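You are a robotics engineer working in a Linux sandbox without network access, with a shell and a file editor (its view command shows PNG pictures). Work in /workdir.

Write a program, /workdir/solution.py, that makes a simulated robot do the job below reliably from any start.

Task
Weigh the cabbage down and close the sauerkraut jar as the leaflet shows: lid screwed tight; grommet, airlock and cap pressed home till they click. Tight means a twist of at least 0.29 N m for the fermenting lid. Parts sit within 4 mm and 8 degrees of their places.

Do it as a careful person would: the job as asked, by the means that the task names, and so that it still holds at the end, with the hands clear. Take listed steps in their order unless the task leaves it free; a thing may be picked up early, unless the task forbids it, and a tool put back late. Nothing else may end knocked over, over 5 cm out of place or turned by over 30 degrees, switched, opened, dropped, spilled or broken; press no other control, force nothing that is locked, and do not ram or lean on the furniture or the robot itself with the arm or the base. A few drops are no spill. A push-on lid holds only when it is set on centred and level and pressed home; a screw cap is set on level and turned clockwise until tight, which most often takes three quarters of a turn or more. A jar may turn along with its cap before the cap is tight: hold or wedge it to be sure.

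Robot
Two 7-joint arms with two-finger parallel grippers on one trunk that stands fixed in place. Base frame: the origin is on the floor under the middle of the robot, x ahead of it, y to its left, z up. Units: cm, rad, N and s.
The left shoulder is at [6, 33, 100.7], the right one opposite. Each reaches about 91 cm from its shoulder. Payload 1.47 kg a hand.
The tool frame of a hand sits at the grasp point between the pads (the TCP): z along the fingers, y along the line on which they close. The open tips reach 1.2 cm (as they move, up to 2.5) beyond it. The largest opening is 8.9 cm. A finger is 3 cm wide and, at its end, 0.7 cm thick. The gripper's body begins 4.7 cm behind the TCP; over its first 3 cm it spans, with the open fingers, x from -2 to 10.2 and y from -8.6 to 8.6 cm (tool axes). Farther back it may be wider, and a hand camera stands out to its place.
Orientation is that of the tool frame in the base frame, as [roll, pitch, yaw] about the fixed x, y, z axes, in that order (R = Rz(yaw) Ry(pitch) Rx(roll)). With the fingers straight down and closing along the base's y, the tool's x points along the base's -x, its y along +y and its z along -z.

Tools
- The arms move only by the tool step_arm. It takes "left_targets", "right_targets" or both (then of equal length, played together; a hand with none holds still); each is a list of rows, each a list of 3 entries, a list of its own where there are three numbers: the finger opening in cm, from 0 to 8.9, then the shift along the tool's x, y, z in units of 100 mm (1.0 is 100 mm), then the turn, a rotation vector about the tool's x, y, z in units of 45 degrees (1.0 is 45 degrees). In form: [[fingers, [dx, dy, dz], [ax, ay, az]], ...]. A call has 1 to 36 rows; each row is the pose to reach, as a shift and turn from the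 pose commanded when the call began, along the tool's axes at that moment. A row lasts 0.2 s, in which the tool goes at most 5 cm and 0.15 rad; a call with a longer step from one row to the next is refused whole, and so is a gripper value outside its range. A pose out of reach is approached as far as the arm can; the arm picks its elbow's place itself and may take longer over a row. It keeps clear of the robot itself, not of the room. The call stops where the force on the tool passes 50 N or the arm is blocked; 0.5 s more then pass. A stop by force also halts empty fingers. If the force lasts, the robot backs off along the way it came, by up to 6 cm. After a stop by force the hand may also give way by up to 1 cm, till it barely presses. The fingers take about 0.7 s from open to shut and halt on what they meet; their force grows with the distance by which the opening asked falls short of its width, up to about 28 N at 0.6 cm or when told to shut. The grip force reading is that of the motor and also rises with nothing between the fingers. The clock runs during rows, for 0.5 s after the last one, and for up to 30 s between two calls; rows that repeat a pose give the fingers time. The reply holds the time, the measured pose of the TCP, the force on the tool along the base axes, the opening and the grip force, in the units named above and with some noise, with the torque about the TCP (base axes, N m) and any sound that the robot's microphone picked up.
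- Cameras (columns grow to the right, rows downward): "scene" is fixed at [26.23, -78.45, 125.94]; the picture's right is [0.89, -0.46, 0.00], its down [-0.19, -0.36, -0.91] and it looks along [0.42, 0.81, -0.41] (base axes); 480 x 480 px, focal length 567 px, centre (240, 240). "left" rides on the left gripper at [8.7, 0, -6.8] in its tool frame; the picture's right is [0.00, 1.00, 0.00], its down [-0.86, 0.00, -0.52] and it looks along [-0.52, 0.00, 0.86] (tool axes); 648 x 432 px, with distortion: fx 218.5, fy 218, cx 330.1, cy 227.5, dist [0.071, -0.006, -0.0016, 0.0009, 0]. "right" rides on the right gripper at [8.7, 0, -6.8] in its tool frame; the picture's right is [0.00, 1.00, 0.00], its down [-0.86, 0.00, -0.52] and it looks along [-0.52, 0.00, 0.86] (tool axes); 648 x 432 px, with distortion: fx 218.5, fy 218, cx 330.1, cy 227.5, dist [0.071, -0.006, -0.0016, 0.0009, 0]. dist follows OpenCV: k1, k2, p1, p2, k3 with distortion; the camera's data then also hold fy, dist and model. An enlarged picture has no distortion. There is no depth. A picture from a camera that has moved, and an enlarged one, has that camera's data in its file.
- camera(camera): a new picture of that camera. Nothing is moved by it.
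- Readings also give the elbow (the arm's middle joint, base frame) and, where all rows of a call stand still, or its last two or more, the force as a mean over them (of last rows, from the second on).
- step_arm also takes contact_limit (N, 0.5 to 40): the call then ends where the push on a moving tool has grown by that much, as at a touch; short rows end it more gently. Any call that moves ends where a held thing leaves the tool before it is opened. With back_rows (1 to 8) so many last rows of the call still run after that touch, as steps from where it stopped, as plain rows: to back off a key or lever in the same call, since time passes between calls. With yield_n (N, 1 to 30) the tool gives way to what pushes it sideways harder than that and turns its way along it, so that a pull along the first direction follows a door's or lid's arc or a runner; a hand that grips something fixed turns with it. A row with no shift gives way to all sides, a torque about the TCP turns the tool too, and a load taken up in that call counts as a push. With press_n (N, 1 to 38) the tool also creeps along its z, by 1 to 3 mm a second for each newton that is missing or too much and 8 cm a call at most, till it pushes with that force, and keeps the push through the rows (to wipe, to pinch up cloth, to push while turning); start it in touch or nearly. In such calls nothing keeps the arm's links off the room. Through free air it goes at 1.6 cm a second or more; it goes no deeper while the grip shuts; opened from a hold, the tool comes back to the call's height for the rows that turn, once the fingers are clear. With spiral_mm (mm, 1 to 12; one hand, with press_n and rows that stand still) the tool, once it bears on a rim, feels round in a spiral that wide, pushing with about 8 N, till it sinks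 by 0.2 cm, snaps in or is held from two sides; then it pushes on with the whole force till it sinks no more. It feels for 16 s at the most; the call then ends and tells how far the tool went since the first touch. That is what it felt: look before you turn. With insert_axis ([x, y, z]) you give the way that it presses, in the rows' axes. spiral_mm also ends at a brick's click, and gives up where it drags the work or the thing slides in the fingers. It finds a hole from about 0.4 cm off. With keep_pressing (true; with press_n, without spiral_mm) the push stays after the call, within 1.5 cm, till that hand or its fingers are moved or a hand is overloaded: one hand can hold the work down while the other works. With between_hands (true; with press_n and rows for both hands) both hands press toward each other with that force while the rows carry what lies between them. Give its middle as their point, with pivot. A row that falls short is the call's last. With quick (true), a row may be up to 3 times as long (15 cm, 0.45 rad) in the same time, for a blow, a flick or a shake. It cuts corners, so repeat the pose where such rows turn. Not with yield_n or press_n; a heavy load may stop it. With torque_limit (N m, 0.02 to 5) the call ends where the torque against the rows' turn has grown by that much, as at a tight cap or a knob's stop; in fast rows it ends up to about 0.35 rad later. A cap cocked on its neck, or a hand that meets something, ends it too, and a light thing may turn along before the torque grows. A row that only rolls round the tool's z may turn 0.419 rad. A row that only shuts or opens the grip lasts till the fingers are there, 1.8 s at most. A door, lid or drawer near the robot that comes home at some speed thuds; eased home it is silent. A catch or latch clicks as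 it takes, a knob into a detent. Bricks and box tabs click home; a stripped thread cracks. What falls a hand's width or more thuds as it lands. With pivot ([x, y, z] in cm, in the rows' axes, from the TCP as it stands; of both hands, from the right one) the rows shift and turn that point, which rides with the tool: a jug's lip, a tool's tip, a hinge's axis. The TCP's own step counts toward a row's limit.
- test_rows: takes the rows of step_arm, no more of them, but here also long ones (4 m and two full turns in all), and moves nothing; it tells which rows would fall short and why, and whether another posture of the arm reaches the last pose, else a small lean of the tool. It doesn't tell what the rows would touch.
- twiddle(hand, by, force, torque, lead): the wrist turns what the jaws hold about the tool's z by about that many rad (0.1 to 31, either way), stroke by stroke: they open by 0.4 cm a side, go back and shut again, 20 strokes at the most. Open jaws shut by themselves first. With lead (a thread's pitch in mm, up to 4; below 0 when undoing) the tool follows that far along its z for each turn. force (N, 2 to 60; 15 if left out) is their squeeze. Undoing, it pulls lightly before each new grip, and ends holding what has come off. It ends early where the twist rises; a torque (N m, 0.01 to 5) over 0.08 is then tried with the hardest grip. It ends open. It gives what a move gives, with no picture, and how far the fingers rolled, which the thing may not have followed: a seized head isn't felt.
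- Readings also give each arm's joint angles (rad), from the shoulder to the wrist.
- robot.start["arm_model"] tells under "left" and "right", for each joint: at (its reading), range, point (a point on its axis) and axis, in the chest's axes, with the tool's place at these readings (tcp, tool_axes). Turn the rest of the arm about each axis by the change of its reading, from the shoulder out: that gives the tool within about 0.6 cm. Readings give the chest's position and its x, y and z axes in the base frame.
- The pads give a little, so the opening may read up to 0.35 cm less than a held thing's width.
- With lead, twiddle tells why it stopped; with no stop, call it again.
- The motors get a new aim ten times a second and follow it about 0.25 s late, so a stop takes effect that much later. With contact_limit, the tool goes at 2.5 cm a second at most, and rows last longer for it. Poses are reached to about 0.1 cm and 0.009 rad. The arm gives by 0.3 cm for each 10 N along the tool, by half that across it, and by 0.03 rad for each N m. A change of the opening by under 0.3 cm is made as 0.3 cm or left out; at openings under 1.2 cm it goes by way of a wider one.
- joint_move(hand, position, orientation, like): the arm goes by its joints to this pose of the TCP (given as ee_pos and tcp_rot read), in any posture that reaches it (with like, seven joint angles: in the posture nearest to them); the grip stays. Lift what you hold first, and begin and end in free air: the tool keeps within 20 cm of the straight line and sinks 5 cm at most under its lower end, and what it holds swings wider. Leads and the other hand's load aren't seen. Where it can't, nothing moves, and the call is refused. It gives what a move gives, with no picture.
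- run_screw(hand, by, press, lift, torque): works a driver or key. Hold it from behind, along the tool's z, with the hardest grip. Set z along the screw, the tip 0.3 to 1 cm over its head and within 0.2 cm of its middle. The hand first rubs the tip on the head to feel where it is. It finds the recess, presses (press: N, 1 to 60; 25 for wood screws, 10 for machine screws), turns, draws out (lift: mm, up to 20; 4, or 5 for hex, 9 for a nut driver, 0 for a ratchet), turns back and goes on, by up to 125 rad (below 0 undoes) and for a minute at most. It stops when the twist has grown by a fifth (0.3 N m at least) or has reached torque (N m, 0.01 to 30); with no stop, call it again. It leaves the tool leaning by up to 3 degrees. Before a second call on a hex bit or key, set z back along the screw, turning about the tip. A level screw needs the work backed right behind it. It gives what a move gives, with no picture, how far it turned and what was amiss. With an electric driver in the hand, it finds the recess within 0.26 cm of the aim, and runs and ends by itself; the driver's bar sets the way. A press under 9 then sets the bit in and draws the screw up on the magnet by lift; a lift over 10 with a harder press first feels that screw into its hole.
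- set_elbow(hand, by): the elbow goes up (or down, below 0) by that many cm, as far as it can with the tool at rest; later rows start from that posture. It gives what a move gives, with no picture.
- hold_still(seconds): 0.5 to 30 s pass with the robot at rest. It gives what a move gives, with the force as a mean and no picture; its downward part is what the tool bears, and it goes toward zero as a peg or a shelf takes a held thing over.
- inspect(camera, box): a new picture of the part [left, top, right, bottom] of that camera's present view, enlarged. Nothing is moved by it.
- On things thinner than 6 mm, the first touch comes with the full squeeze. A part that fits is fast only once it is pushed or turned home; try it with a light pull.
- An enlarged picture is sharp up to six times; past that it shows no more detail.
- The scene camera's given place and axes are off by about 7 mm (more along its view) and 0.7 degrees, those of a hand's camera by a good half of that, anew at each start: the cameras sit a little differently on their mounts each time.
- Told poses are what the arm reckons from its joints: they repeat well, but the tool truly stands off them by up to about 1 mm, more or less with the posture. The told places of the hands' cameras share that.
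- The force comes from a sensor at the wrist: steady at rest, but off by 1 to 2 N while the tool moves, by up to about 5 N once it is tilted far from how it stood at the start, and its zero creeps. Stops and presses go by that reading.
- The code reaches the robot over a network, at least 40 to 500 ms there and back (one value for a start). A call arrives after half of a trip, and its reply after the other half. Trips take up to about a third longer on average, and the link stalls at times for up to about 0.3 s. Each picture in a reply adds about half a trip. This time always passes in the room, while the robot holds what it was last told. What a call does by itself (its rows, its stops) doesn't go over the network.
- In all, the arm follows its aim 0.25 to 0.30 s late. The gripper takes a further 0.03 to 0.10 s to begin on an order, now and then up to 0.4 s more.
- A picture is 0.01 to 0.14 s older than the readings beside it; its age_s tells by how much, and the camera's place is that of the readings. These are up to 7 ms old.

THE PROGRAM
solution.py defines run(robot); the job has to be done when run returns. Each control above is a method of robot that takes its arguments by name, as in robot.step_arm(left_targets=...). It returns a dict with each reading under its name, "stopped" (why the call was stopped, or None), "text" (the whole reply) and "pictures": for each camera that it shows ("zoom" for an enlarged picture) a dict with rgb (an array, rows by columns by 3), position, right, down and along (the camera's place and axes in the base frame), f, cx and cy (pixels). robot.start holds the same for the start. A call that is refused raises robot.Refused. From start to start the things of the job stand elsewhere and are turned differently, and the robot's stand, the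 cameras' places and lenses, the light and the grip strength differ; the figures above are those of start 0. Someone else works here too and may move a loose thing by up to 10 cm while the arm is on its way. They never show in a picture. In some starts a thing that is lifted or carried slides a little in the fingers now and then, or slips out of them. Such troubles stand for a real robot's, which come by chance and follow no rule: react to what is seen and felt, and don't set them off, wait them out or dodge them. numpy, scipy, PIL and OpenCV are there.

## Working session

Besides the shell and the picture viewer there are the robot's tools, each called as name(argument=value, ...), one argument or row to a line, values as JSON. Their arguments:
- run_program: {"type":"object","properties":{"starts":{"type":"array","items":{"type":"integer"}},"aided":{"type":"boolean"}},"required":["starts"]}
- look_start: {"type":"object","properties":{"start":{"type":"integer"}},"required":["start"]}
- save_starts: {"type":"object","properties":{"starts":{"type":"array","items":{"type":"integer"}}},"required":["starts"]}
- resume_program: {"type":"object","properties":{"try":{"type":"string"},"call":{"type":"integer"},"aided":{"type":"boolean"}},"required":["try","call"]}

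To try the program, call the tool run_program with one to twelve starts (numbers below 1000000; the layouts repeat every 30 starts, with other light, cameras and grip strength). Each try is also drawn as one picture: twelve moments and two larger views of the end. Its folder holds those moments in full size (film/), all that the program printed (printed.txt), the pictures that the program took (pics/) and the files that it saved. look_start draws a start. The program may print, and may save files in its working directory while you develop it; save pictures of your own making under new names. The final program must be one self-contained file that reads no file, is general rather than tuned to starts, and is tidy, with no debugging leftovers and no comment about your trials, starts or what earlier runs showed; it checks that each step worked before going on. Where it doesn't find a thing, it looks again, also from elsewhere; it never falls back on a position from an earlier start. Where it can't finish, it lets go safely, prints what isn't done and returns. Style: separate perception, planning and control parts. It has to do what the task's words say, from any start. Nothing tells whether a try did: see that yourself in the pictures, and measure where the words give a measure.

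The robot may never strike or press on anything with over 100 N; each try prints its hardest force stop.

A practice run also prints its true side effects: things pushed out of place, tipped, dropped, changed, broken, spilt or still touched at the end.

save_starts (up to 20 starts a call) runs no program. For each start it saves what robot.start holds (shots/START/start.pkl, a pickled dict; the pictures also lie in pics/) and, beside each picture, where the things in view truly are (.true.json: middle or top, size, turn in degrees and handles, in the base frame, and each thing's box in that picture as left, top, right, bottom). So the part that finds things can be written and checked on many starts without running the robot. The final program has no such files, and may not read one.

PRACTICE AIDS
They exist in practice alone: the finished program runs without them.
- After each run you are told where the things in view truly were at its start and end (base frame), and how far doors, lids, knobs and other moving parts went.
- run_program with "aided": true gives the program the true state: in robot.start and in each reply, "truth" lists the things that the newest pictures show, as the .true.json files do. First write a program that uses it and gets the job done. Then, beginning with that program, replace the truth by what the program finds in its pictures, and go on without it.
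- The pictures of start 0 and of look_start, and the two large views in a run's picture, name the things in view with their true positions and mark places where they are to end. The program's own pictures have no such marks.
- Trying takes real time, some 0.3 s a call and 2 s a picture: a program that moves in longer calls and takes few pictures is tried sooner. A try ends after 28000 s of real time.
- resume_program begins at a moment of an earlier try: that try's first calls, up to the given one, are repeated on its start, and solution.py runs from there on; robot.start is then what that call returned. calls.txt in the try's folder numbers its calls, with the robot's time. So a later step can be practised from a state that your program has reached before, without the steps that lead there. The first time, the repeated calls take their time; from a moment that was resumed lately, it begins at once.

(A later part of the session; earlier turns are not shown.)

```bash
cd /workdir; cat src/d_plan.py src/e_control.py
```

```text
# ======================================================================================
# Planning
# ======================================================================================

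class Reach:
    """How far an arm gets, from the lengths of its links."""

    def __init__(self, start, side):
        model = start["arm_model"][side]
        chest = Pose(np.array(start["chest position"], float), np.array(start["chest axes"], float).T)
        shoulder, elbow, wrist = np.array(model["point"], float)[[0, 3, 4]]
        behind = np.array(model["tool_axes"]) @ (wrist - model["tcp"])
        self.shoulder = chest.carry(shoulder)
        self.length = np.linalg.norm(elbow - shoulder) + np.linalg.norm(wrist - elbow)
        self.wrist_aside, self.wrist_along = np.hypot(*behind[:2]), behind[2]

    def spare(self, pose):
        """The length of arm that is left over with the tool at this pose."""
        x, y, z = pose.inverse().carry(self.shoulder)
        return self.length - np.hypot(np.hypot(x, y) - self.wrist_aside, z - self.wrist_along)

    def outward(self, place):
        return bearing(place - self.shoulder)


STANDING = 12 * DEG   # a thing that leans more has fallen over


def tubes_of(thing, pose):
    if pose.tilt > STANDING:
        return [(*thing.middle(pose)[:2], 0, thing.extent, pose.carry(TUMBLED[thing].surface)[:, 2].max())]
    return [(*pose.carry([x, y, 0])[:2], inner, outer, pose.place[2] + top) for x, y, inner, outer, top in thing.lumps]


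def beside(points, tubes):
    """Level distances of the points from the tubes' walls."""
    distance = apart(points[:, None, :2], tubes[:, :2])
    return np.maximum(distance - tubes[:, 3], np.where(tubes[:, 2] > 0, tubes[:, 2] - distance, -np.inf))


def room(tool, opening, tubes):
    """The least distance between the hand and the tubes."""
    points = tool.carry(hand_points(opening))
    return np.maximum(beside(points, tubes), points[:, 2:] - tubes[:, 4]).min()


def grip_pose(grip, place, heading, lean, side):
    axes = tool_axes(heading, lean)
    corner = place + UP * grip.height - 0.1 * direction(heading) + side * grip.aside * axes[:, 1]
    return Pose(corner - axes @ [-1.5 * min(1, lean / LEAN), 0, tip_length(grip.width)], axes)


HEADING_STEP = 10 * DEG
HEADINGS = np.arange(-17, 18) * HEADING_STEP
LEAST_SPARE = 0.9


def merit(reach, tool, opening, tubes, least_room):
    """How good a pose of the hand is; minus infinity where it cannot be taken."""
    spare = min(reach.spare(tool), reach.spare(tool.shifted(3 * UP)))
    twist = abs(wrap(heading_of(tool) - reach.outward(tool.place)))
    if spare < LEAST_SPARE or twist > 130 * DEG:
        return -np.inf
    free = room(tool, opening, tubes)
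    if free < least_room:
        return -np.inf
    return 2 * min(free, 0.4) + min(free, 1.5) + 0.25 * min(spare, 4) - 0.3 * twist


@dataclass
class Transfer:
    """Take a part with the tool at `grasp` and put it at `goal` with the hand at `heading`."""
    merit: float
    grasp: Pose
    opening: float
    goal: Pose
    heading: float


def put_merits(reach, grip, goal, lean, side, tubes, drop):
    """For each heading, how well a part can be let go at most `drop` over the goal."""
    return np.array([merit(reach, grip_pose(grip, goal.place + drop * UP, heading, lean, side), grip.width + 0.4, tubes, -0.02)
                     for heading in HEADINGS])


def plan_transfer(reach, thing, pose, goal, tubes, drop, shunned=()):
    """The best way to take the thing from its pose and put it at the goal, or None."""
    grip, best = thing.grip, None
    headings = HEADINGS if thing.round else wrap(HEADINGS - goal.yaw + pose.yaw)
    turning = (1.0 if thing.round else 1e6) * np.abs(HEADINGS - HEADINGS[:, None])
    ways = [(grip.opening, 0.0), (grip.width + 0.9, 0.0), (grip.width + 0.7, 0.25)]
    for (rank, lean), side in product(enumerate(grip.leans), (1, -1) if grip.aside else (1,)):
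        puts = put_merits(reach, grip, goal, lean, side, tubes, drop)
        for way, (opening, higher) in enumerate(ways if np.isfinite(puts.max()) else ()):
            grasps = [grip_pose(grip, pose.place + higher * UP, heading, lean, side) for heading in headings]
            takes = np.array([merit(reach, grasp, opening, tubes, 0.04) for grasp in grasps])
            takes -= sum(2 * np.exp(-(wrap(headings - other) / 0.4) ** 2) for other in shunned)
            totals = takes[:, None] + puts - turning - 0.8 * rank - 1.5 * way
            take, put = np.unravel_index(np.argmax(totals), totals.shape)
            if totals[take, put] > (best.merit if best else -100):
                best = Transfer(totals[take, put], grasps[take], opening, goal, HEADINGS[put])
    return best


def free_spots(board, radius, tubes):
    """Places on the board with room for a thing of that radius and the fingers, roomiest first and well apart."""
    outline = cv2.convexHull(board[:, :2].astype(np.float32))
    inside = np.array([cv2.pointPolygonTest(outline, (float(x), float(y)), True) for x, y, _ in board])
    free = np.minimum(beside(board, tubes * [1, 1, 0, 1, 1]).min(1) - 1.0, inside) - radius
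    spots = []
    for k in np.argsort(-free):
        if free[k] > 0.2 and all(apart(board[k], other) > 5 for other in spots):
            spots.append(board[k])
    return spots


def plan_relay(reach, thing, pose, goal, tubes, drop, spots):
    """A transfer to a free spot from which the thing can then go to its goal, or gets nearer to that."""
    grip, best = thing.grip, None
    turns = HEADINGS - HEADINGS[:, None]

    def merits(place, lean):
        return np.array([merit(reach, grip_pose(grip, place, h, lean, 1), grip.opening, tubes, 0.2) for h in HEADINGS])

    puts = {lean: put_merits(reach, grip, goal, lean, 1, tubes, drop) for lean in grip.leans}
    picks = {lean: merits(pose.place, lean) for lean in np.array([12, 22, 31, 45, 54, 62]) * DEG}
    for spot in sorted(spots, key=lambda place: apart(place, reach.shoulder))[:8]:
        onward = np.max([merits(spot, lean)[:, None] + put for lean, put in puts.items()], axis=0)
        left = np.abs(wrap(goal.yaw - pose.yaw - np.arange(36)[:, None, None] * HEADING_STEP - turns)) * (not thing.round)
        later = (onward - 6 * np.maximum(0, left - HEADING_STEP / 2)).max(axis=(1, 2))
        for lean, first in picks.items():
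            totals = first[:, None] + merits(spot, lean) - 0.02 * apart(spot, pose.place) - 8 * max(0, lean - 45 * DEG)
            totals += later[np.round(turns / HEADING_STEP).astype(int) % 36]
            take, put = np.unravel_index(np.argmax(totals), totals.shape)
            if totals[take, put] > (best.merit if best else -100):
                best = Transfer(totals[take, put], grip_pose(grip, pose.place, HEADINGS[take], lean, 1),
                                grip.opening, upright(spot, pose.yaw + turns[take, put]), HEADINGS[put])
    return best


def plan_fetch(reach, thing, pose, seat, tubes, board, shunned=()):
    """The next transfer toward the seat, by a grip that follows the part as far down as may be; or None."""
    drops = [drop for drop in (0.3, 0.6, 1.2, 2.4) if any(
        np.isfinite(put_merits(reach, thing.grip, seat, lean, 1, tubes, drop).max()) for lean in thing.grip.leans)]
    for drop in drops[:2]:
        transfer = (plan_transfer(reach, thing, pose, seat, tubes, drop, shunned)
                    or plan_relay(reach, thing, pose, seat, tubes, drop, free_spots(board, thing.radius, tubes)))
        if transfer:
            return transfer
    return None


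STEEPEST = 65 * DEG
APPROACH = 4.0        # the length of the straight way to and from a fallen part
# Where on the pads the middle of a grip may lie, across and from the tip; the surest first.
PAD_SPOTS = sorted(product((0, 0.6, -0.6, 1.0, -1.0, 1.3, -1.3), (1.1, 0.7, 0.4, 0.2)),
                   key=lambda spot: -min(1.5 - abs(spot[0]), spot[1]))


@dataclass
class Tipping:
    """Take a fallen part with the tool at `grasp`, and let it go with the tool at `put`, to land at `spot`."""
    merit: float
    grip: Grip
    grasp: Pose
    lean: float
    held: Pose
    put: Pose = None
    spot: np.ndarray = None


def clear_of(tool, opening, points, floor):
    """Whether the hand is off the floor and off the points."""
    if tool.carry(hand_points(round(opening, 1)))[:, 2].min() < floor + 0.2:
        return False
    local = tool.inverse().carry(points)[:, None]
    boxes = np.sort(np.concatenate([finger_boxes(opening), BODY_BOXES]), axis=1)
    return not np.all((local > boxes[:, 0]) & (local < boxes[:, 1]), axis=-1).any()


def level_holds(thing, pose, heading):
    """Holds across the thing's axis or on its ends: rank, width, middle, and the turn that squares it with the pads."""
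    closing = tool_axes(heading)[:, 1]
    share = np.clip(pose.up @ closing, -1, 1)
    about = np.cross(pose.up, np.copysign(1, share) * closing)
    about /= max(np.linalg.norm(about), 1e-9)
    squaring = -np.arcsin(abs(share)) * about
    for rank, (point, width) in enumerate(TUMBLED[thing].handles):
        for aside in {point[1], -point[1]}:
            yield rank, width, pose.carry(point * [1, 0, 1]) + aside * turn(-squaring) @ closing, squaring
    if abs(pose.up[2]) < 0.15:
        yield 0, thing.height, thing.middle(pose), np.arccos(abs(share)) * about


def tipping_grasps(reach, thing, pose, tubes, floor, most_skew):
    """Grasps that close along a level line, and turn the thing by no more than `most_skew` as they do."""
    surface = TUMBLED[thing].surface
    for heading in [*wrap(bearing(pose.up) + np.arange(4) * np.pi / 2), *HEADINGS[1::2]]:
        for rank, width, middle, squaring in level_holds(thing, pose, heading):
            skew, squared = np.linalg.norm(squaring), pose.turned(squaring, middle)
            grip = Grip(width, min(round(width + 1.7 + skew, 1), WIDE_OPEN), max(0.0, width - 0.7), 0.0, leeway=0.45 + skew)
            for lean in np.linspace(-STEEPEST, STEEPEST, 27) if skew < most_skew else ():
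                axes = tool_axes(heading, lean)
                for across, depth in PAD_SPOTS if reach.spare(Pose(middle, axes)) > 0 else ():
                    tool = Pose(middle - axes @ [across, 0, tip_length(width) - depth], axes)
                    if not (clear_of(tool, grip.opening, pose.carry(surface), floor)
                            and clear_of(tool, width + 0.5, squared.carry(surface), floor)):
                        continue
                    worth = min(merit(reach, each, grip.opening, tubes, 0.0)
                                for each in (tool, tool.shifted(-APPROACH * axes[:, 2])))
                    if worth > -np.inf and room(tool, round(width, 1), tubes) > -0.15:
                        worth += 3 * min(1.5 - abs(across), depth, 0.7) - 6 * skew - 0.6 * rank
                        yield Tipping(worth, grip, tool, lean, tool.inverse() @ squared)
                        break


def tipping_turns(thing, grasps, tilt):
    """Ways to tip the thing to that tilt, each with its put at the origin; the best first."""
    turns = []
    for plan in grasps:
        change = (plan.grasp @ plan.held).tilt - tilt
        for lean in plan.lean + change * np.array((1, -1) if change > 0.01 else (1,)):
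            tool = Pose(np.zeros(3), tool_axes(0.0, lean))
            part = tool @ plan.held
            lowest = lowest_point(thing, part)
            drop = max(0.0, lowest + 0.2 - tool.carry(hand_points(round(plan.grip.width, 1)))[:, 2].min())
            if abs(lean) <= STEEPEST and part.tilt < tilt + 8 * DEG and drop < max(1.2, 0.8 * thing.radius):
                sway = thing.radius * (1 - np.cos(tilt)) + thing.height / 2 * np.sin(tilt)
                landing = thing.middle(part) - direction(bearing(part.up)) * sway * (tilt <= TUMBLED[thing].steady)
                turns.append(replace(plan, merit=plan.merit - 2 * tilt - 3 * drop - 0.5 * (plan.lean ** 2 + lean ** 2),
                                     put=tool.shifted([-landing[0], -landing[1], drop - lowest])))
    return sorted(turns, key=lambda plan: -plan.merit)


def tipping_puts(reach, turns, spots, tubes):
    """Those turns at the spots and headings that the hand can take; the best first."""
    found = []
    for plan in turns[:300]:
        for spot, heading in product(spots, HEADINGS[::2]):
            put = upright(spot, heading) @ plan.put
            worth = merit(reach, put, plan.grip.opening, tubes, 0.3)
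            if worth > -np.inf:
                found.append(replace(plan, merit=plan.merit + worth, put=put, spot=spot))
        if len(found) > 300:
            break
    return sorted(found, key=lambda plan: -plan.merit)


def plan_tipping(reach, thing, pose, tubes, floor, stands, spots=(), most_skew=4 * DEG):
    """The best way to tip a fallen thing onto its foot at a stand, else to lay it at a spot so that this can follow."""
    tumble, grasps = TUMBLED[thing], list(tipping_grasps(reach, thing, pose, tubes, floor, most_skew))

    def puts(tilts, places):
        return [put for tilt in tilts for put in tipping_puts(reach, tipping_turns(thing, grasps, tilt), places, tubes)]

    direct = puts(np.unique(np.linspace(0, tumble.steady, 5)), stands)
    if direct or not spots:
        return max(direct, key=lambda plan: plan.merit, default=None)
    ways = {}
    for plan in puts([pose.tilt] + [tilt for tilt in tumble.rests if 0 < tilt < pose.tilt - 20 * DEG], spots):
        up = (plan.put @ plan.held).up
        promise = 4 * (up[2] - up @ direction(reach.outward(plan.spot))) - 0.2 * apart(plan.spot, reach.shoulder)
        ways.setdefault((*plan.spot, *np.round(2 * up)), (plan.merit + promise, plan))
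    plans = [plan for _, plan in sorted(ways.values(), key=lambda way: -way[0])[:8]]
    return next((plan for plan in plans if plan_tipping(reach, thing, plan.put @ plan.held, tubes, plan.spot[2], stands)),
                plans[0] if plans else None)


def plan_strokes(reach, grip, axis):
    """The hand's lean, and the headings through which it can turn a knob on that axis."""
    for lean in (LEAN, 42 * DEG, 52 * DEG):
        headings = [heading for heading in reach.outward(axis) + np.arange(-50, 51, 5) * DEG
                    if reach.spare(grip_pose(grip, axis, heading, lean, 1)) > 1.3]
        if len(headings) > 6:
            return lean, headings
    raise Stuck("the lid is too far away to be turned")


def plan_route(start, goal, points, tubes, floor):
    """Tool poses from start to goal that keep the points of hand and load over the tubes."""
    first, last = heading_of(start), heading_of(goal)
    leaning = turn(-UP * first) @ start.axes
    change = turn_of(turn(-UP * last) @ goal.axes @ leaning.T)
    count = int(max(apart(start.place, goal.place) / 2, abs(last - first) / 0.1, np.linalg.norm(change) / 0.1)) + 2
    poses = [Pose(start.place + s * (goal.place - start.place),
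                  turn(UP * (first + s * (last - first))) @ turn(s * change) @ leaning) for s in np.linspace(0, 1, count)]
    heights = np.zeros(count)
    for k, pose in enumerate(poses):
        placed = pose.carry(points)
        under = np.where(beside(placed, tubes * [1, 1, 0, 1, 1]) < 2.0, tubes[:, 4], floor).max(1)
        heights[k] = max(min(start.place[2], goal.place[2]), pose.place[2] + np.max(under + 1.5 - placed[:, 2]))
    heights[0], heights[-1] = max(heights[0], start.place[2]), max(heights[-1], goal.place[2])
    order = np.arange(count)
    heights = np.max(heights - 2.0 * np.maximum(0, np.abs(order - order[:, None]) - 1), axis=1)
    return [Pose(np.array([*pose.place[:2], z]), pose.axes) for pose, z in zip(poses, heights)] + [goal]


# ======================================================================================
# Control
# ======================================================================================

STEADY_PUSHES, BRIEF_PUSHES = (9, 10, 15, 20), (26, 32, 38, 44)


class Link:
    """Passes calls to the robot and keeps the latest readings and the count of joints heard to click home."""

    def __init__(self, robot):
        self.robot, self.start, self.Refused = robot, robot.start, robot.Refused
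        self.readings = dict(robot.start)
        self.latched = 0

    def call(self, name, **arguments):
        reply = getattr(self.robot, name)(**arguments)
        self.readings.update(reply)
        for line in reply["text"].splitlines():
            if line.startswith("heard"):
                self.latched = max(0, self.latched + line.count("snap") + line.count("click") - line.count("pop"))
        return reply


class Arm:
    def __init__(self, link, side):
        self.link, self.side = link, side
        self.reach = Reach(link.start, side)
        self.aim = self.pose             # the pose last commanded
        self.order = WIDE_OPEN           # the opening last commanded
        self.load = None                 # the item in the fingers
        self.held = None                 # its pose in the tool frame
        self.grip = None                 # how it is held
        self.taken_at = None             # the tool's pose when it was taken

    def _reading(self, name):
        return np.array(self.link.readings[f"{self.side}_{name}"], float)

    @property
    def pose(self):
        return Pose(self._reading("ee_pos"), Rotation.from_euler("xyz", self._reading("tcp_rot")).as_matrix())

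    @property
    def width(self):
        return float(np.clip(self._reading("grip_width"), 0, WIDE_OPEN))

    @property
    def force(self):
        """The mean force over the last call's still rows."""
        return self._reading("mean force")

    @property
    def twist(self):
        return self._reading("wrist_torque")[2]

    @property
    def wound_up(self):
        """Whether forearm or upper arm have rolled, or the wrist is bent back, so far that the arm's reach suffers."""
        angles = self._reading("joint angles")
        return np.abs(angles[[2, 4]]).max() > 1.35 or angles[5] < -0.6

    def load_points(self, tool):
        """Points on the held part with the tool at this pose."""
        return (tool @ self.held).carry(TUMBLED[self.load.thing].surface)

    def pinches(self, grip):
        return (self._reading("gripper_force") > 2.0
                and max(self.order + 0.06, grip.width - 0.55) < self.width < grip.width + grip.leeway)

    def play(self, poses, **options):
        """Run through the poses, one a row. Tells whether the robot stopped the call."""
        back = self.aim.inverse()
        rows = [[float(self.order), (back.carry(pose.place) / 10).tolist(),
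                 (turn_of(back.axes @ pose.axes) / (45 * DEG)).tolist()] for pose in poses]
        reply = self.link.call("step_arm", **{f"{self.side}_targets": rows}, **options)
        self.aim = poses[-1]
        if reply["stopped"] or "commanded pose is now" in reply["text"] or "press_n" in options:
            self.aim = self.pose
        if self.load and ("left the tool" in reply["text"] or not self.pinches(self.grip)):
            raise Setback(f"the {self.load.thing.name} slipped out of the fingers")
        return bool(reply["stopped"])

    def move(self, *waypoints, step=3.0, swing=0.12, rest=0, **options):
        """Go through the waypoints in rows no longer than step and swing. Tells whether it was stopped."""
        poses, last = [], self.aim
        for pose in waypoints:
            shift, change = pose.place - last.place, turn_of(pose.axes @ last.axes.T)
            count = int(max(np.linalg.norm(shift) / step, np.linalg.norm(change) / swing)) + 1
            poses += [Pose(last.place + s * shift, turn(s * change) @ last.axes) for s in np.arange(1, count + 1) / count]
            last = pose
        poses += [last] * rest
        return any(self.play(batch, **options) for batch in np.array_split(poses, (len(poses) + 23) // 24))

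    def shift(self, by, **options):
        return self.move(self.aim.shifted(by), **options)

    def set_fingers(self, opening):
        self.order = opening
        self.move(self.aim, rest=2)

    def take(self, item, grip, opening):
        """Shut the fingers on the item; open them again if they find nothing of the right width."""
        self.set_fingers(grip.order)
        if not self.pinches(grip):
            self.set_fingers(opening)
            raise Setback(f"the fingers missed the {item.thing.name}")
        self.load, self.grip, self.taken_at = item, grip, self.aim

    def let_go(self, opening):
        self.load = self.held = None
        self.set_fingers(opening)

    def steer(self, point, goal, tolerance=0.03):
        """Correct the pose until a point of the tool frame reads at the goal.

        Each correction ends moving down, so that the joints' friction is as in the descent to come."""
        for _ in range(4):
            miss = goal - self.pose.carry(point)
            if apart(miss, 0) < tolerance and abs(miss[2]) < 0.15:
                return
            aim = self.aim.shifted(np.clip(miss, -0.6, 0.6))
            self.move(aim.shifted(0.7 * UP), aim.shifted(0.6 * UP), aim, step=0.3, rest=1)

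    def lower(self, depth, step=0.15, limit=3.0, way=-UP):
        """Go straight down, or that way, until something is touched. Gives the depth that is left."""
        goal = self.pose.place + depth * way

        def left():
            return (goal - self.pose.place) @ way

        for _ in range(3):
            free = self._reading("wrist_force")
            if not self.shift(left() * way, step=step, contact_limit=limit) or left() < 0.15:
                break
            touched = left()
            self.shift(0.2 * way, rest=2)
            if touched - left() < 0.1 or (free - self.force) @ way > 2.5:
                self.move(self.pose, step=1)
                break
        return left()

    def ease_in(self, force):
        """Push down lightly, giving way sideways, so that a chamfer can guide the part."""
        down = (self.aim.axes.T @ -UP).tolist()
        for push in (force, 1):
            self.play([self.aim] * 8, press_n=push, insert_axis=down, yield_n=1.2)

    def bearing_down(self, pose, depth):
        """The arm gives like a spring; this aim has it push straight down at the pose, neither aside nor askew."""
        outward = direction(self.reach.outward(pose.place))
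        return Pose(pose.place - depth * (UP + 0.16 * outward), turn(0.0125 * depth * np.cross(UP, outward)) @ pose.axes)

    def press_home(self):
        """Push straight down, harder and harder, until there is a click; then ease off to a light push."""
        self.move(self.aim, rest=2)
        touching, latched, unloaded = self.aim, self.link.latched, self.force
        outward = direction(self.reach.outward(touching.place))
        sideways = np.cross(UP, outward)
        depth, drift, stiffness = 0.0, np.zeros(3), 18.0

        def aim_at(depth):
            return self.bearing_down(touching, depth).shifted(depth * drift)

        for force in STEADY_PUSHES + BRIEF_PUSHES:
            push = self.force - unloaded
            deeper = depth + max(0.0, force - push[2]) / stiffness
            if force in STEADY_PUSHES:
                depth = deeper
            stopped = self.move(*[aim_at(deeper)] * (1 if deeper == depth else 4), aim_at(depth), step=1, rest=2)
            if stopped or self.link.latched > latched:
                break
            push = self.force - unloaded
            stiffness = np.clip(push[2] / max(0.1, self.pose.place[2] - self.aim.place[2]), 7, 40)
            drift += (0.03 * (push @ outward) * outward + 0.06 * (push @ sideways) * sideways) / max(1.0, depth)
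        lag = self.pose.place[2] - self.aim.place[2]
        if lag > 0.6:
            self.move(self.bearing_down(self.aim, 0.6 - lag).shifted((0.6 - lag) * drift), step=0.6, rest=1)

    def wind(self, axis, angle, sink, **options):
        """Turn the tool about an upright line, sinking as it goes. Tells whether it was stopped."""
        shares = np.linspace(0, 1, int(abs(angle) / 0.06) + 2)[1:]
        return self.move(*(self.aim.turned(UP * angle * s, axis).shifted(-UP * sink * s) for s in shares), **options)

    def resting_twist(self, count):
        twists = []
        for _ in range(count):
            self.move(self.aim, rest=1)
            twists.append(self.twist)
        return np.mean(twists)

    def wring(self, axis, idle, enough):
        """Turn clockwise in small steps while that meets resistance. Gives the highest twist read twice running."""
        twists, best = [], 0.0
        for _ in range(14):
            self.wind(axis, -1.2 * DEG, 0.0, rest=2)
            twists.append(self.twist - idle)
            best = max(best, min(twists[-2:]) if len(twists) > 1 else 0.0)
            if len(twists) > 1 and best < enough <= twists[-1]:
                self.move(self.aim, rest=2)
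                best = max(best, min(twists[-1], self.twist - idle))
            if best >= enough or (len(twists) > 4 and (best < 0.08 or max(twists[-3:]) < best - 0.05)):
                break
        return best

    def take_posture(self, pose, *detours):
        """Go to the pose with the elbow up and the wrist unflipped, if need be from one of the detours."""
        like = [float(self.reach.outward(pose.place)), 0.2, 0, 1.7, 0, 0.6, 0]
        for detour in (*detours, pose):
            try:
                self.link.call("joint_move", hand=self.side, position=pose.place.tolist(), like=like,
                               orientation=Rotation.from_matrix(pose.axes).as_euler("xyz").tolist())
                self.aim = self.pose
                return
            except self.link.Refused:
                self.move(detour)

    def park(self):
        """Draw the hand back beside its shoulder."""
        shoulder = self.reach.shoulder
        height = max(self.aim.place[2], shoulder[2] + 6)
        outside = np.array([shoulder[0] + 32, shoulder[1] + 13 * np.sign(shoulder[1]), height])
        nearer = self.aim.place + 0.15 * (outside - self.aim.place)
        self.move(Pose(np.array([*nearer[:2], height]), self.aim.axes), Pose(outside, self.aim.axes), step=4)
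```

```bash
cd /workdir; sed -n 1,380p src/f_job.py
```

```text
# ======================================================================================
# The job
# ======================================================================================

# Places over the table, from the right shoulder, where the camera goes to look for things.
LOOKOUTS = np.array([(56, 22, 14), (66, 8, 10), (60, 40, 10), (48, 2, 10), (70, 24, 8)], float)
# Heading and lean in degrees; the camera's distance, and how far ahead and aside of the part it looks.
CALIBRATION_LOOKS = [(0, 31, 25, 0, 0), (0, 10, 22, 2, 6), (60, 10, 22, 0, 0), (0, 10, 20, -2, -6),
                     (-60, 10, 22, 0, 0), (0, 22, 21, 0, 0)]
# The camera's place, outward and to the left of a part that may have fallen over.
STUDY_LOOKS = np.array([(0, 0, 0), (-3, 11, -2), (-9, 0, 0), (-3, -11, -2)], float)
FARTHEST = 88.0       # from the shoulder, for anything that the hand is to take
ENOUGH_OUTLINE = 0.55
TIGHT_TWIST, AIMED_TWIST = 0.33, 0.42
TRIES = 8


class Job:
    def __init__(self, robot):
        self.link = Link(robot)
        self.right, self.left = Arm(self.link, "right"), Arm(self.link, "left")
        self.eyes = {arm: Eye(self.link, arm) for arm in (self.right, self.left)}
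        self.items = [Item(thing) for thing in (DISC, WEIGHT, WEIGHT, RING, LID, GROMMET, CUP, BELL, CAP)]
        self.disc, *self.weights, self.ring, self.lid, self.grommet, self.cup, self.bell, self.cap = self.items
        self.jar = Item(JAR, fitted=True)
        self.board = None
        self.racks = {}

    # ---- What is where ----

    @property
    def floor(self):
        return self.board[0, 2]

    def tubes(self, without=None):
        tubes = [(*place[:2], 0, RACK_RADIUS, self.floor + RACK_HEIGHT) for place in self.racks.values()]
        for item in self.items + [self.jar]:
            if item.pose and item is not without:
                tubes += tubes_of(item.thing, item.pose)
        return np.array(tubes, float)

    def footprints(self):
        return np.concatenate([arc(item.thing.radius, 12)[0] + [*item.pose.place[:2], self.floor]
                               for item in self.items + [self.jar] if item.pose])

    def survey(self, lookout):
        arm, eye = self.right, self.eyes[self.right]
        tool = eye.tool_for(arm.reach.shoulder + lookout, 0, 0.0)
        if self.board is None:
            arm.move(tool, rest=1)
        else:
            self.travel(arm, tool, WIDE_OPEN)
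        return eye.wide()

    def notice(self, view):
        """Bring the loose parts' poses up to date from a wide view. Gives those that were seen."""
        view.balance(self.board)
        loose = [item for item in self.items if not item.fitted and not item.fallen]
        seen = []
        for item in loose:
            if item.pose and view.sees(item.pose.carry(item.thing.spots)).mean() > 0.6:
                pose, support = locate(view, item.thing, item.pose, 0.8, loose_z=0.05)
                if support > ENOUGH_OUTLINE:
                    item.pose = pose.shifted(UP * (item.pose.place - pose.place))
                    seen.append(item)
        middle = self.board.mean(0)
        for item in loose:
            hidden = item.pose and view.sees(item.pose.carry(item.thing.spots)).mean() <= 0.6
            if item in seen or hidden:
                continue
            taken = [other.pose.place for other in self.items + [self.jar] if other.pose and other is not item]
            for height in sorted({0.0, IN_RACK.get(item.thing, 0.0)}, reverse=True):
                pose = discover(view, item.thing, grid(middle + UP * height, (26, 38, 0), 0.35), taken)
                if pose:
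                    item.pose = pose
                    seen.append(item)
                    if height:
                        self.racks.setdefault(item, pose.place)
                    break
        return seen

    def get_bearings(self):
        """Clear the left arm away, calibrate the right camera, and find the board, the jar and the parts."""
        arm, eye = self.right, self.eyes[self.right]
        self.left.park()
        first = eye.tool_for(arm.reach.shoulder + LOOKOUTS[0], 0, 0.0)
        arm.take_posture(first, Pose((arm.aim.place + first.place) / 2, arm.aim.axes))
        for lookout in LOOKOUTS:
            view = self.survey(lookout)
            if self.board is None:
                self.find_board(view)
            if self.board is None:
                continue
            self.notice(view)
            if not self.jar.pose:
                matches = search(view, CABBAGE, grid(self.board.mean(0), (30, 40, 0), 0.5), [np.eye(3)], 0.9)
                self.jar.pose = matches[0][1] if matches and matches[0][0] > 0.3 else None
            if all(item.pose for item in self.items + [self.jar]):
                break
        if not self.jar.pose:
            raise Stuck("the jar or its lid is nowhere to be seen")
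        self.board = area_within(np.concatenate([self.board, self.footprints()]))
        self.calibrate(arm, self.lid)
        self.measure_jar()
        self.read_label()

    def find_board(self, view):
        """The lid's known size tells how far below the camera the board lies."""
        places = grid(view.camera.place + [8, 0, -40], (28, 36, 15), (0.8, 0.8, 1.5))
        pale = view.sample(view.tint_map(GREEN), view.project(places[:, None] + LID.spots)).min(1)
        for score, guess in search(view, LID, places[pale > np.quantile(pale, 0.97)], [np.eye(3)], 0.8):
            pose, support = refine(view, LID, guess, slack(3.0), reach=1.0)
            if score * support > 0.5:
                self.lid.pose = pose
                self.board = board_area(view, pose.place)

    def sight(self, arm, item):
        """Where a part seems to be from several sides, as (camera pose, place)."""
        eye, sightings = self.eyes[arm], []
        for heading, lean, distance, ahead, aside in CALIBRATION_LOOKS:
            heading = arm.reach.outward(item.pose.place) + heading * DEG
            target = item.pose.place + UP * 1.5 + turn(UP * heading) @ [ahead, aside, 0]
            tools = [eye.tool_for(target, distance + farther, heading, (lean + more) * DEG)
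                     for more in (0, 10, 20) for farther in (0, 5, 10)]
            tool = next((tool for tool in tools if merit(arm.reach, tool, WIDE_OPEN, self.tubes(), 3.0) > -np.inf), None)
            if tool:
                self.travel(arm, tool, WIDE_OPEN, rest=3)
                view = eye.close_up((item.pose.place + UP, item.thing.radius + 2.5))
                pose, support = locate(view, item.thing, item.pose, 2.0, loose_z=2.0)
                pose, support = refine(view, item.thing, pose, slack(2.0))
                if support > 0.6:
                    item.pose = pose
                    sightings.append((view.camera, pose.place))
        return sightings

    def feel_board(self, arm):
        """The board's height, by a light touch at a free spot; None if that is not near the height seen."""
        tubes, probe = self.tubes(), Grip(2.0, 2.0, 2.0, 0.0)
        spots = free_spots(area_within(self.footprints()), 2.0, tubes) or free_spots(self.board, 2.0, tubes)
        tools = [grip_pose(probe, spot, arm.reach.outward(spot), LEAN, 1) for spot in spots]
        if not tools:
            raise Stuck("there is no free spot on the board")
        tool = max(tools, key=lambda pose: merit(arm.reach, pose, probe.opening, tubes, 1.0))
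        self.travel(arm, tool.shifted(UP * 0.8), probe.opening, rest=2)
        arm.lower(1.5, step=0.1, limit=2.0)
        height = arm.pose.carry(hand_points(round(arm.width, 1)))[:, 2].min()
        arm.shift(3 * UP)
        return height if abs(height - self.floor) < 0.6 else None

    def calibrate(self, arm, item):
        """Find how the camera sits on its mount, and the board's height."""
        eye = self.eyes[arm]
        for _ in range(4):
            eye.error = Pose(np.zeros(3))
            sightings = self.sight(arm, item)
            if len(sightings) >= 4:
                error, place, miss = solve_mount(sightings, self.floor, 3.0)
                if miss < 0.2:
                    self.set_floor(place[2])
                    height = self.feel_board(arm)
                    if height is not None:
                        eye.error, place, _ = solve_mount(sightings, height, 0.02)
                        item.pose = Pose(place, item.pose.axes)
                        return self.set_floor(height)
            self.find(item)
        raise Stuck("the hand camera could not be calibrated")

    def set_floor(self, height):
        self.board[:, 2] = height
        for item in self.items + [self.jar]:
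            if item.pose:
                item.pose.place[2] = height + (IN_RACK[item.thing] if item in self.racks else 0.0)

    def hover_over(self, arm, target, distance, heading=None):
        """Take the camera over the target, or as near to that as the arm gets."""
        eye, outward = self.eyes[arm], arm.reach.outward(target)
        tubes = self.tubes()
        for lean in (LEAN, 40 * DEG, 50 * DEG, 60 * DEG):
            for more in (0, 3, 6, 10, 15):
                for angle in (outward if heading is None else heading, outward):
                    tool = eye.tool_for(target, distance + more, angle, lean)
                    if merit(arm.reach, tool, WIDE_OPEN, tubes, 2.0) > -np.inf:
                        return self.travel(arm, tool, WIDE_OPEN, rest=2)
        raise Setback("there is no place to look from")

    def look_at_jar(self):
        """A close view straight down on the jar and what has been put on it."""
        top = max(item.pose.place[2] + item.thing.height for item in self.items + [self.jar]
                  if item.pose and apart(item.pose.place, self.jar.pose.place) < 6.5)
        middle = np.array([*self.jar.pose.place[:2], top])
        self.hover_over(self.right, middle, 15.5)
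        return self.eyes[self.right].close_up((middle, 4.0), (self.jar.pose.place + UP * JAR.height, 6.2))

    def beside_jar(self, view):
        return view.behind(self.jar.pose.carry(drum(5.0, 0, JAR.height + 0.5)), margin=0)

    def balance_beside_jar(self, view):
        view.balance(self.board[self.beside_jar(view).sees(self.board) & (apart(self.board, self.jar.pose.place) > 7)])

    def measure_jar(self):
        for _ in range(4):
            before = self.jar.pose
            pose, support = locate(self.look_at_jar(), JAR, before, 2.5)
            if support > 0.3:
                self.jar.pose = pose
            if support > 0.7 and apart(pose.place, before.place) < 0.4:
                return
        raise Stuck("the jar's mouth could not be made out")

    def read_label(self):
        """The weights lie to either side of the line through the label."""
        arm, eye, foot = self.right, self.eyes[self.right], self.jar.pose.place
        outward = arm.reach.outward(foot)
        for side in (0, -1, 1):
            spot = foot - 22 * direction(outward + side * 55 * DEG) + 32 * UP
            tool = eye.tool_for(spot, 0, outward, LEAN)
            if merit(arm.reach, tool, WIDE_OPEN, self.tubes(), 2.0) > -np.inf:
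                self.travel(arm, tool, WIDE_OPEN, rest=1)
                angle = label_bearing(eye.close_up((foot + 4 * UP, 9.0)), foot)
                if angle is not None:
                    self.jar.pose = upright(foot, angle)
                    return
        self.jar.pose = upright(foot, outward)

    def find(self, item):
        """Look closely at a loose part, after searching for it if it is not where it was."""
        searches = [self.find_on_board, self.find_on_jar]
        if item.pose and self.at_jar(item):
            searches.reverse()
        if not any(look(item) for look in searches):
            raise Stuck(f"the {item.thing.name} is nowhere to be seen")

    def find_on_board(self, item):
        """Look where the part was, then from each lookout in turn. Tells whether it was made out."""
        arm, ruled_out = self.right, []
        for lookout in ([None] if item.pose else []) + list(LOOKOUTS):
            if lookout is not None and not self.spot(item, self.survey(lookout), ruled_out):
                continue
            for _ in range(3):
                before = item.thing.middle(item.pose)
                self.hover_over(arm, before + UP * item.thing.height / 2, 16)
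                if not self.spot(item, self.eyes[arm].wide(), ruled_out) and lookout is None:
                    break
                if apart(before, item.thing.middle(item.pose)) < 2.5:
                    if (not item.fallen and self.measure(item)) or self.study(item):
                        return True
                    ruled_out.append(before)
                    break
        return False

    def spot(self, item, view, ruled_out):
        """Look for a part on the board in a wide view, standing or lying. Tells whether it shows."""
        if item in self.notice(view):
            return True
        places = grid(self.board.mean(0), (28, 42, 0), 0.5)
        places = places[apart(places, self.right.reach.shoulder) < FARTHEST]
        twins = [other.pose.place for other in self.items if other.thing is item.thing and other is not item and other.pose]
        pose = discover_lying(self.beside_jar(view), item.thing, places, twins + ruled_out)
        if pose:
            item.pose, item.fallen = pose, True
        return bool(pose)

    def study(self, item):
        """Look at a part from above and from the sides to tell how it lies. Tells whether it was made out."""
        arm, thing = self.right, item.thing
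        middle, views = thing.middle(item.pose), []
        for offset in STUDY_LOOKS:
            self.hover_over(arm, middle + turn(UP * arm.reach.outward(middle)) @ offset, 16)
            views.append(self.eyes[arm].close_up((middle, thing.extent + 2.5)))
        pose, score = study(views, thing, np.array([*middle[:2], lowest_point(thing, item.pose)]))
        if score < (0.3 if self.at_jar(item) else 0.5):
            return False
        item.fallen = pose.tilt > min(STANDING, 0.45 / thing.radius)
        item.pose = pose if item.fallen else upright(pose.place, pose.yaw)
        if not item.fallen and not self.at_jar(item):
            self.hover_over(arm, pose.place + UP * thing.height, 16)
            self.measure(item)
        return True

    def at_jar(self, item):
        return apart(item.pose.place, self.jar.pose.place) < 6.5 and lowest_point(item.thing, item.pose) > self.floor + 5

    def find_on_jar(self, item):
        """Look for a loose part in the jar's mouth or on what has been fitted. Tells whether it is there."""
        thing, (_, seat, rim), foot = item.thing, self.seat_of(item), self.jar.pose.place
        twins = [other.pose.place for other in self.items if other.thing is thing and other.fitted]
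        view = self.look_at_jar()
        self.balance_beside_jar(view)

        def places(*heights):
            return np.concatenate([grid([*foot[:2], height], (4, 4, 0), 0.3) for height in heights])

        level = (discover(view, thing, places(seat.place[2]), twins)
                 or discover(view, thing, places(*seat.place[2] + np.arange(-2, 5)), twins))
        inside = level and level.place[2] < foot[2] + JAR.height - 2.5
        if not inside or refine(view, thing, level, slack(0.3), 0.25)[1] < 0.72:
            lying = (discover_lying(view, thing, places(height), twins) for height in (seat.place[2], rim, foot[2] + JAR.height))
            for guess in filter(None, chain([level], lying)):
                item.pose = guess
                if self.study(item):
                    return True
        item.pose, item.fallen = level, not level
        return bool(level)

    def measure(self, item):
        """Fix a loose part's pose from an enlarged view. Tells whether it showed there."""
        thing = item.thing
        view = self.eyes[self.right].close_up(ball_round(thing, item.pose))
        pose, support = locate(view, thing, item.pose, 0.6, loose_z=1.0)
        if support < 0.7:
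            return False
        level = self.floor + (IN_RACK[thing] if item in self.racks and apart(pose.place, self.racks[item]) < 1.5 else 0)
        if abs(pose.place[2] - level) > 0.45:
            return False
        item.pose = upright([*pose.place[:2], level], pose.yaw)
        return True

    # ---- Handling ----

    def travel(self, arm, goal, opening=None, rest=0):
        """Go to a pose in free air, over whatever is in the way."""
        if arm.wound_up:
            self.unwind(arm)
        if not self.go(arm, goal, opening, rest):
            self.unwind(arm)
            if not self.go(arm, goal, opening, rest):
                raise Setback("the hand did not get where it was sent")

    def go(self, arm, goal, opening=None, rest=0):
        points = hand_points(round(max(arm.width, opening or 0), 1))
        if arm.load:
            points = np.concatenate([points, arm.load_points(Pose(np.zeros(3)))[::7]])
        route = plan_route(arm.aim, goal, points, self.tubes(without=arm.load), self.floor)
        if opening is not None and opening != arm.order:
            if route[0].place[2] > arm.aim.place[2] + 0.1 and room(arm.aim, opening, self.tubes()) < 1.0:
                arm.move(route[0])
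            arm.order = opening
        arm.move(*route, step=4.0 if arm.load is None else 3.0, rest=rest)
        return np.linalg.norm(arm.pose.place - goal.place) < 1.0

    def unwind(self, arm):
        """Take the arm back to its plain posture, high over the board."""
        outward = arm.reach.outward(arm.aim.place)
        axes = turn(UP * (outward - heading_of(arm.aim))) @ arm.aim.axes
        first, *others = (Pose(arm.reach.shoulder + out * direction(outward) + up * UP, axes)
                          for out, up in ((62, 4), (68, 4), (55, 12), (62, 15)))
        self.go(arm, first)
        arm.take_posture(Pose(first.place + 2 * UP, tool_axes(outward, min(LEAN, np.pi - first.tilt))), *others)

    def pick_up(self, arm, item, transfer):
        thing, grasp = item.thing, transfer.grasp
        grip = thing.grip
        over = thing.height - grip.height + 1.5
        self.travel(arm, grasp.shifted(UP * over), transfer.opening, rest=1)
        arm.steer(np.zeros(3), grasp.place + UP * over, tolerance=0.08)
        if arm.lower(arm.pose.place[2] - grasp.place[2], step=0.4, limit=4.0) > 0.25:
            raise Setback(f"the fingers met something on their way to the {thing.name}")
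        view = self.eyes[arm].close_up(ball_round(thing, item.pose))
        guess = upright(item.pose.place, heading_of(arm.pose)) if thing.round else item.pose
        pose, support = locate(view, IN_HAND[BELL] if thing is BELL else thing, guess, 0.6, 0.02 if thing is BELL else 0.1, 0)
        if support < 0.4 or apart(pose.place, item.pose.place) > 0.3:
            raise Setback(f"the {thing.name} is no longer between the fingers")
        arm.take(item, grip, transfer.opening)
        arm.held = arm.pose.inverse() @ upright([*pose.place[:2], guess.place[2]], guess.yaw)
        arm.held.place[1] = np.sign(arm.held.place[1]) * grip.aside
        arm.shift(UP * 3.0, step=1.0)

    def tool_to_put(self, arm, goal, heading):
        """The tool's pose that has the held part level at the goal."""
        hold = arm.held.inverse()
        yaw = heading - heading_of(hold) if arm.load.thing.round else goal.yaw
        return upright(goal.place, yaw) @ hold

    def check_hold(self, arm, view):
        """Measure how the part sits in the fingers, in case it has slid."""
        thing, tool = arm.load.thing, arm.pose
        pose, support = locate_held(view, thing, tool @ arm.held, heading_of(tool))
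        if support > 0.45:
            arm.held = tool.inverse() @ pose
```

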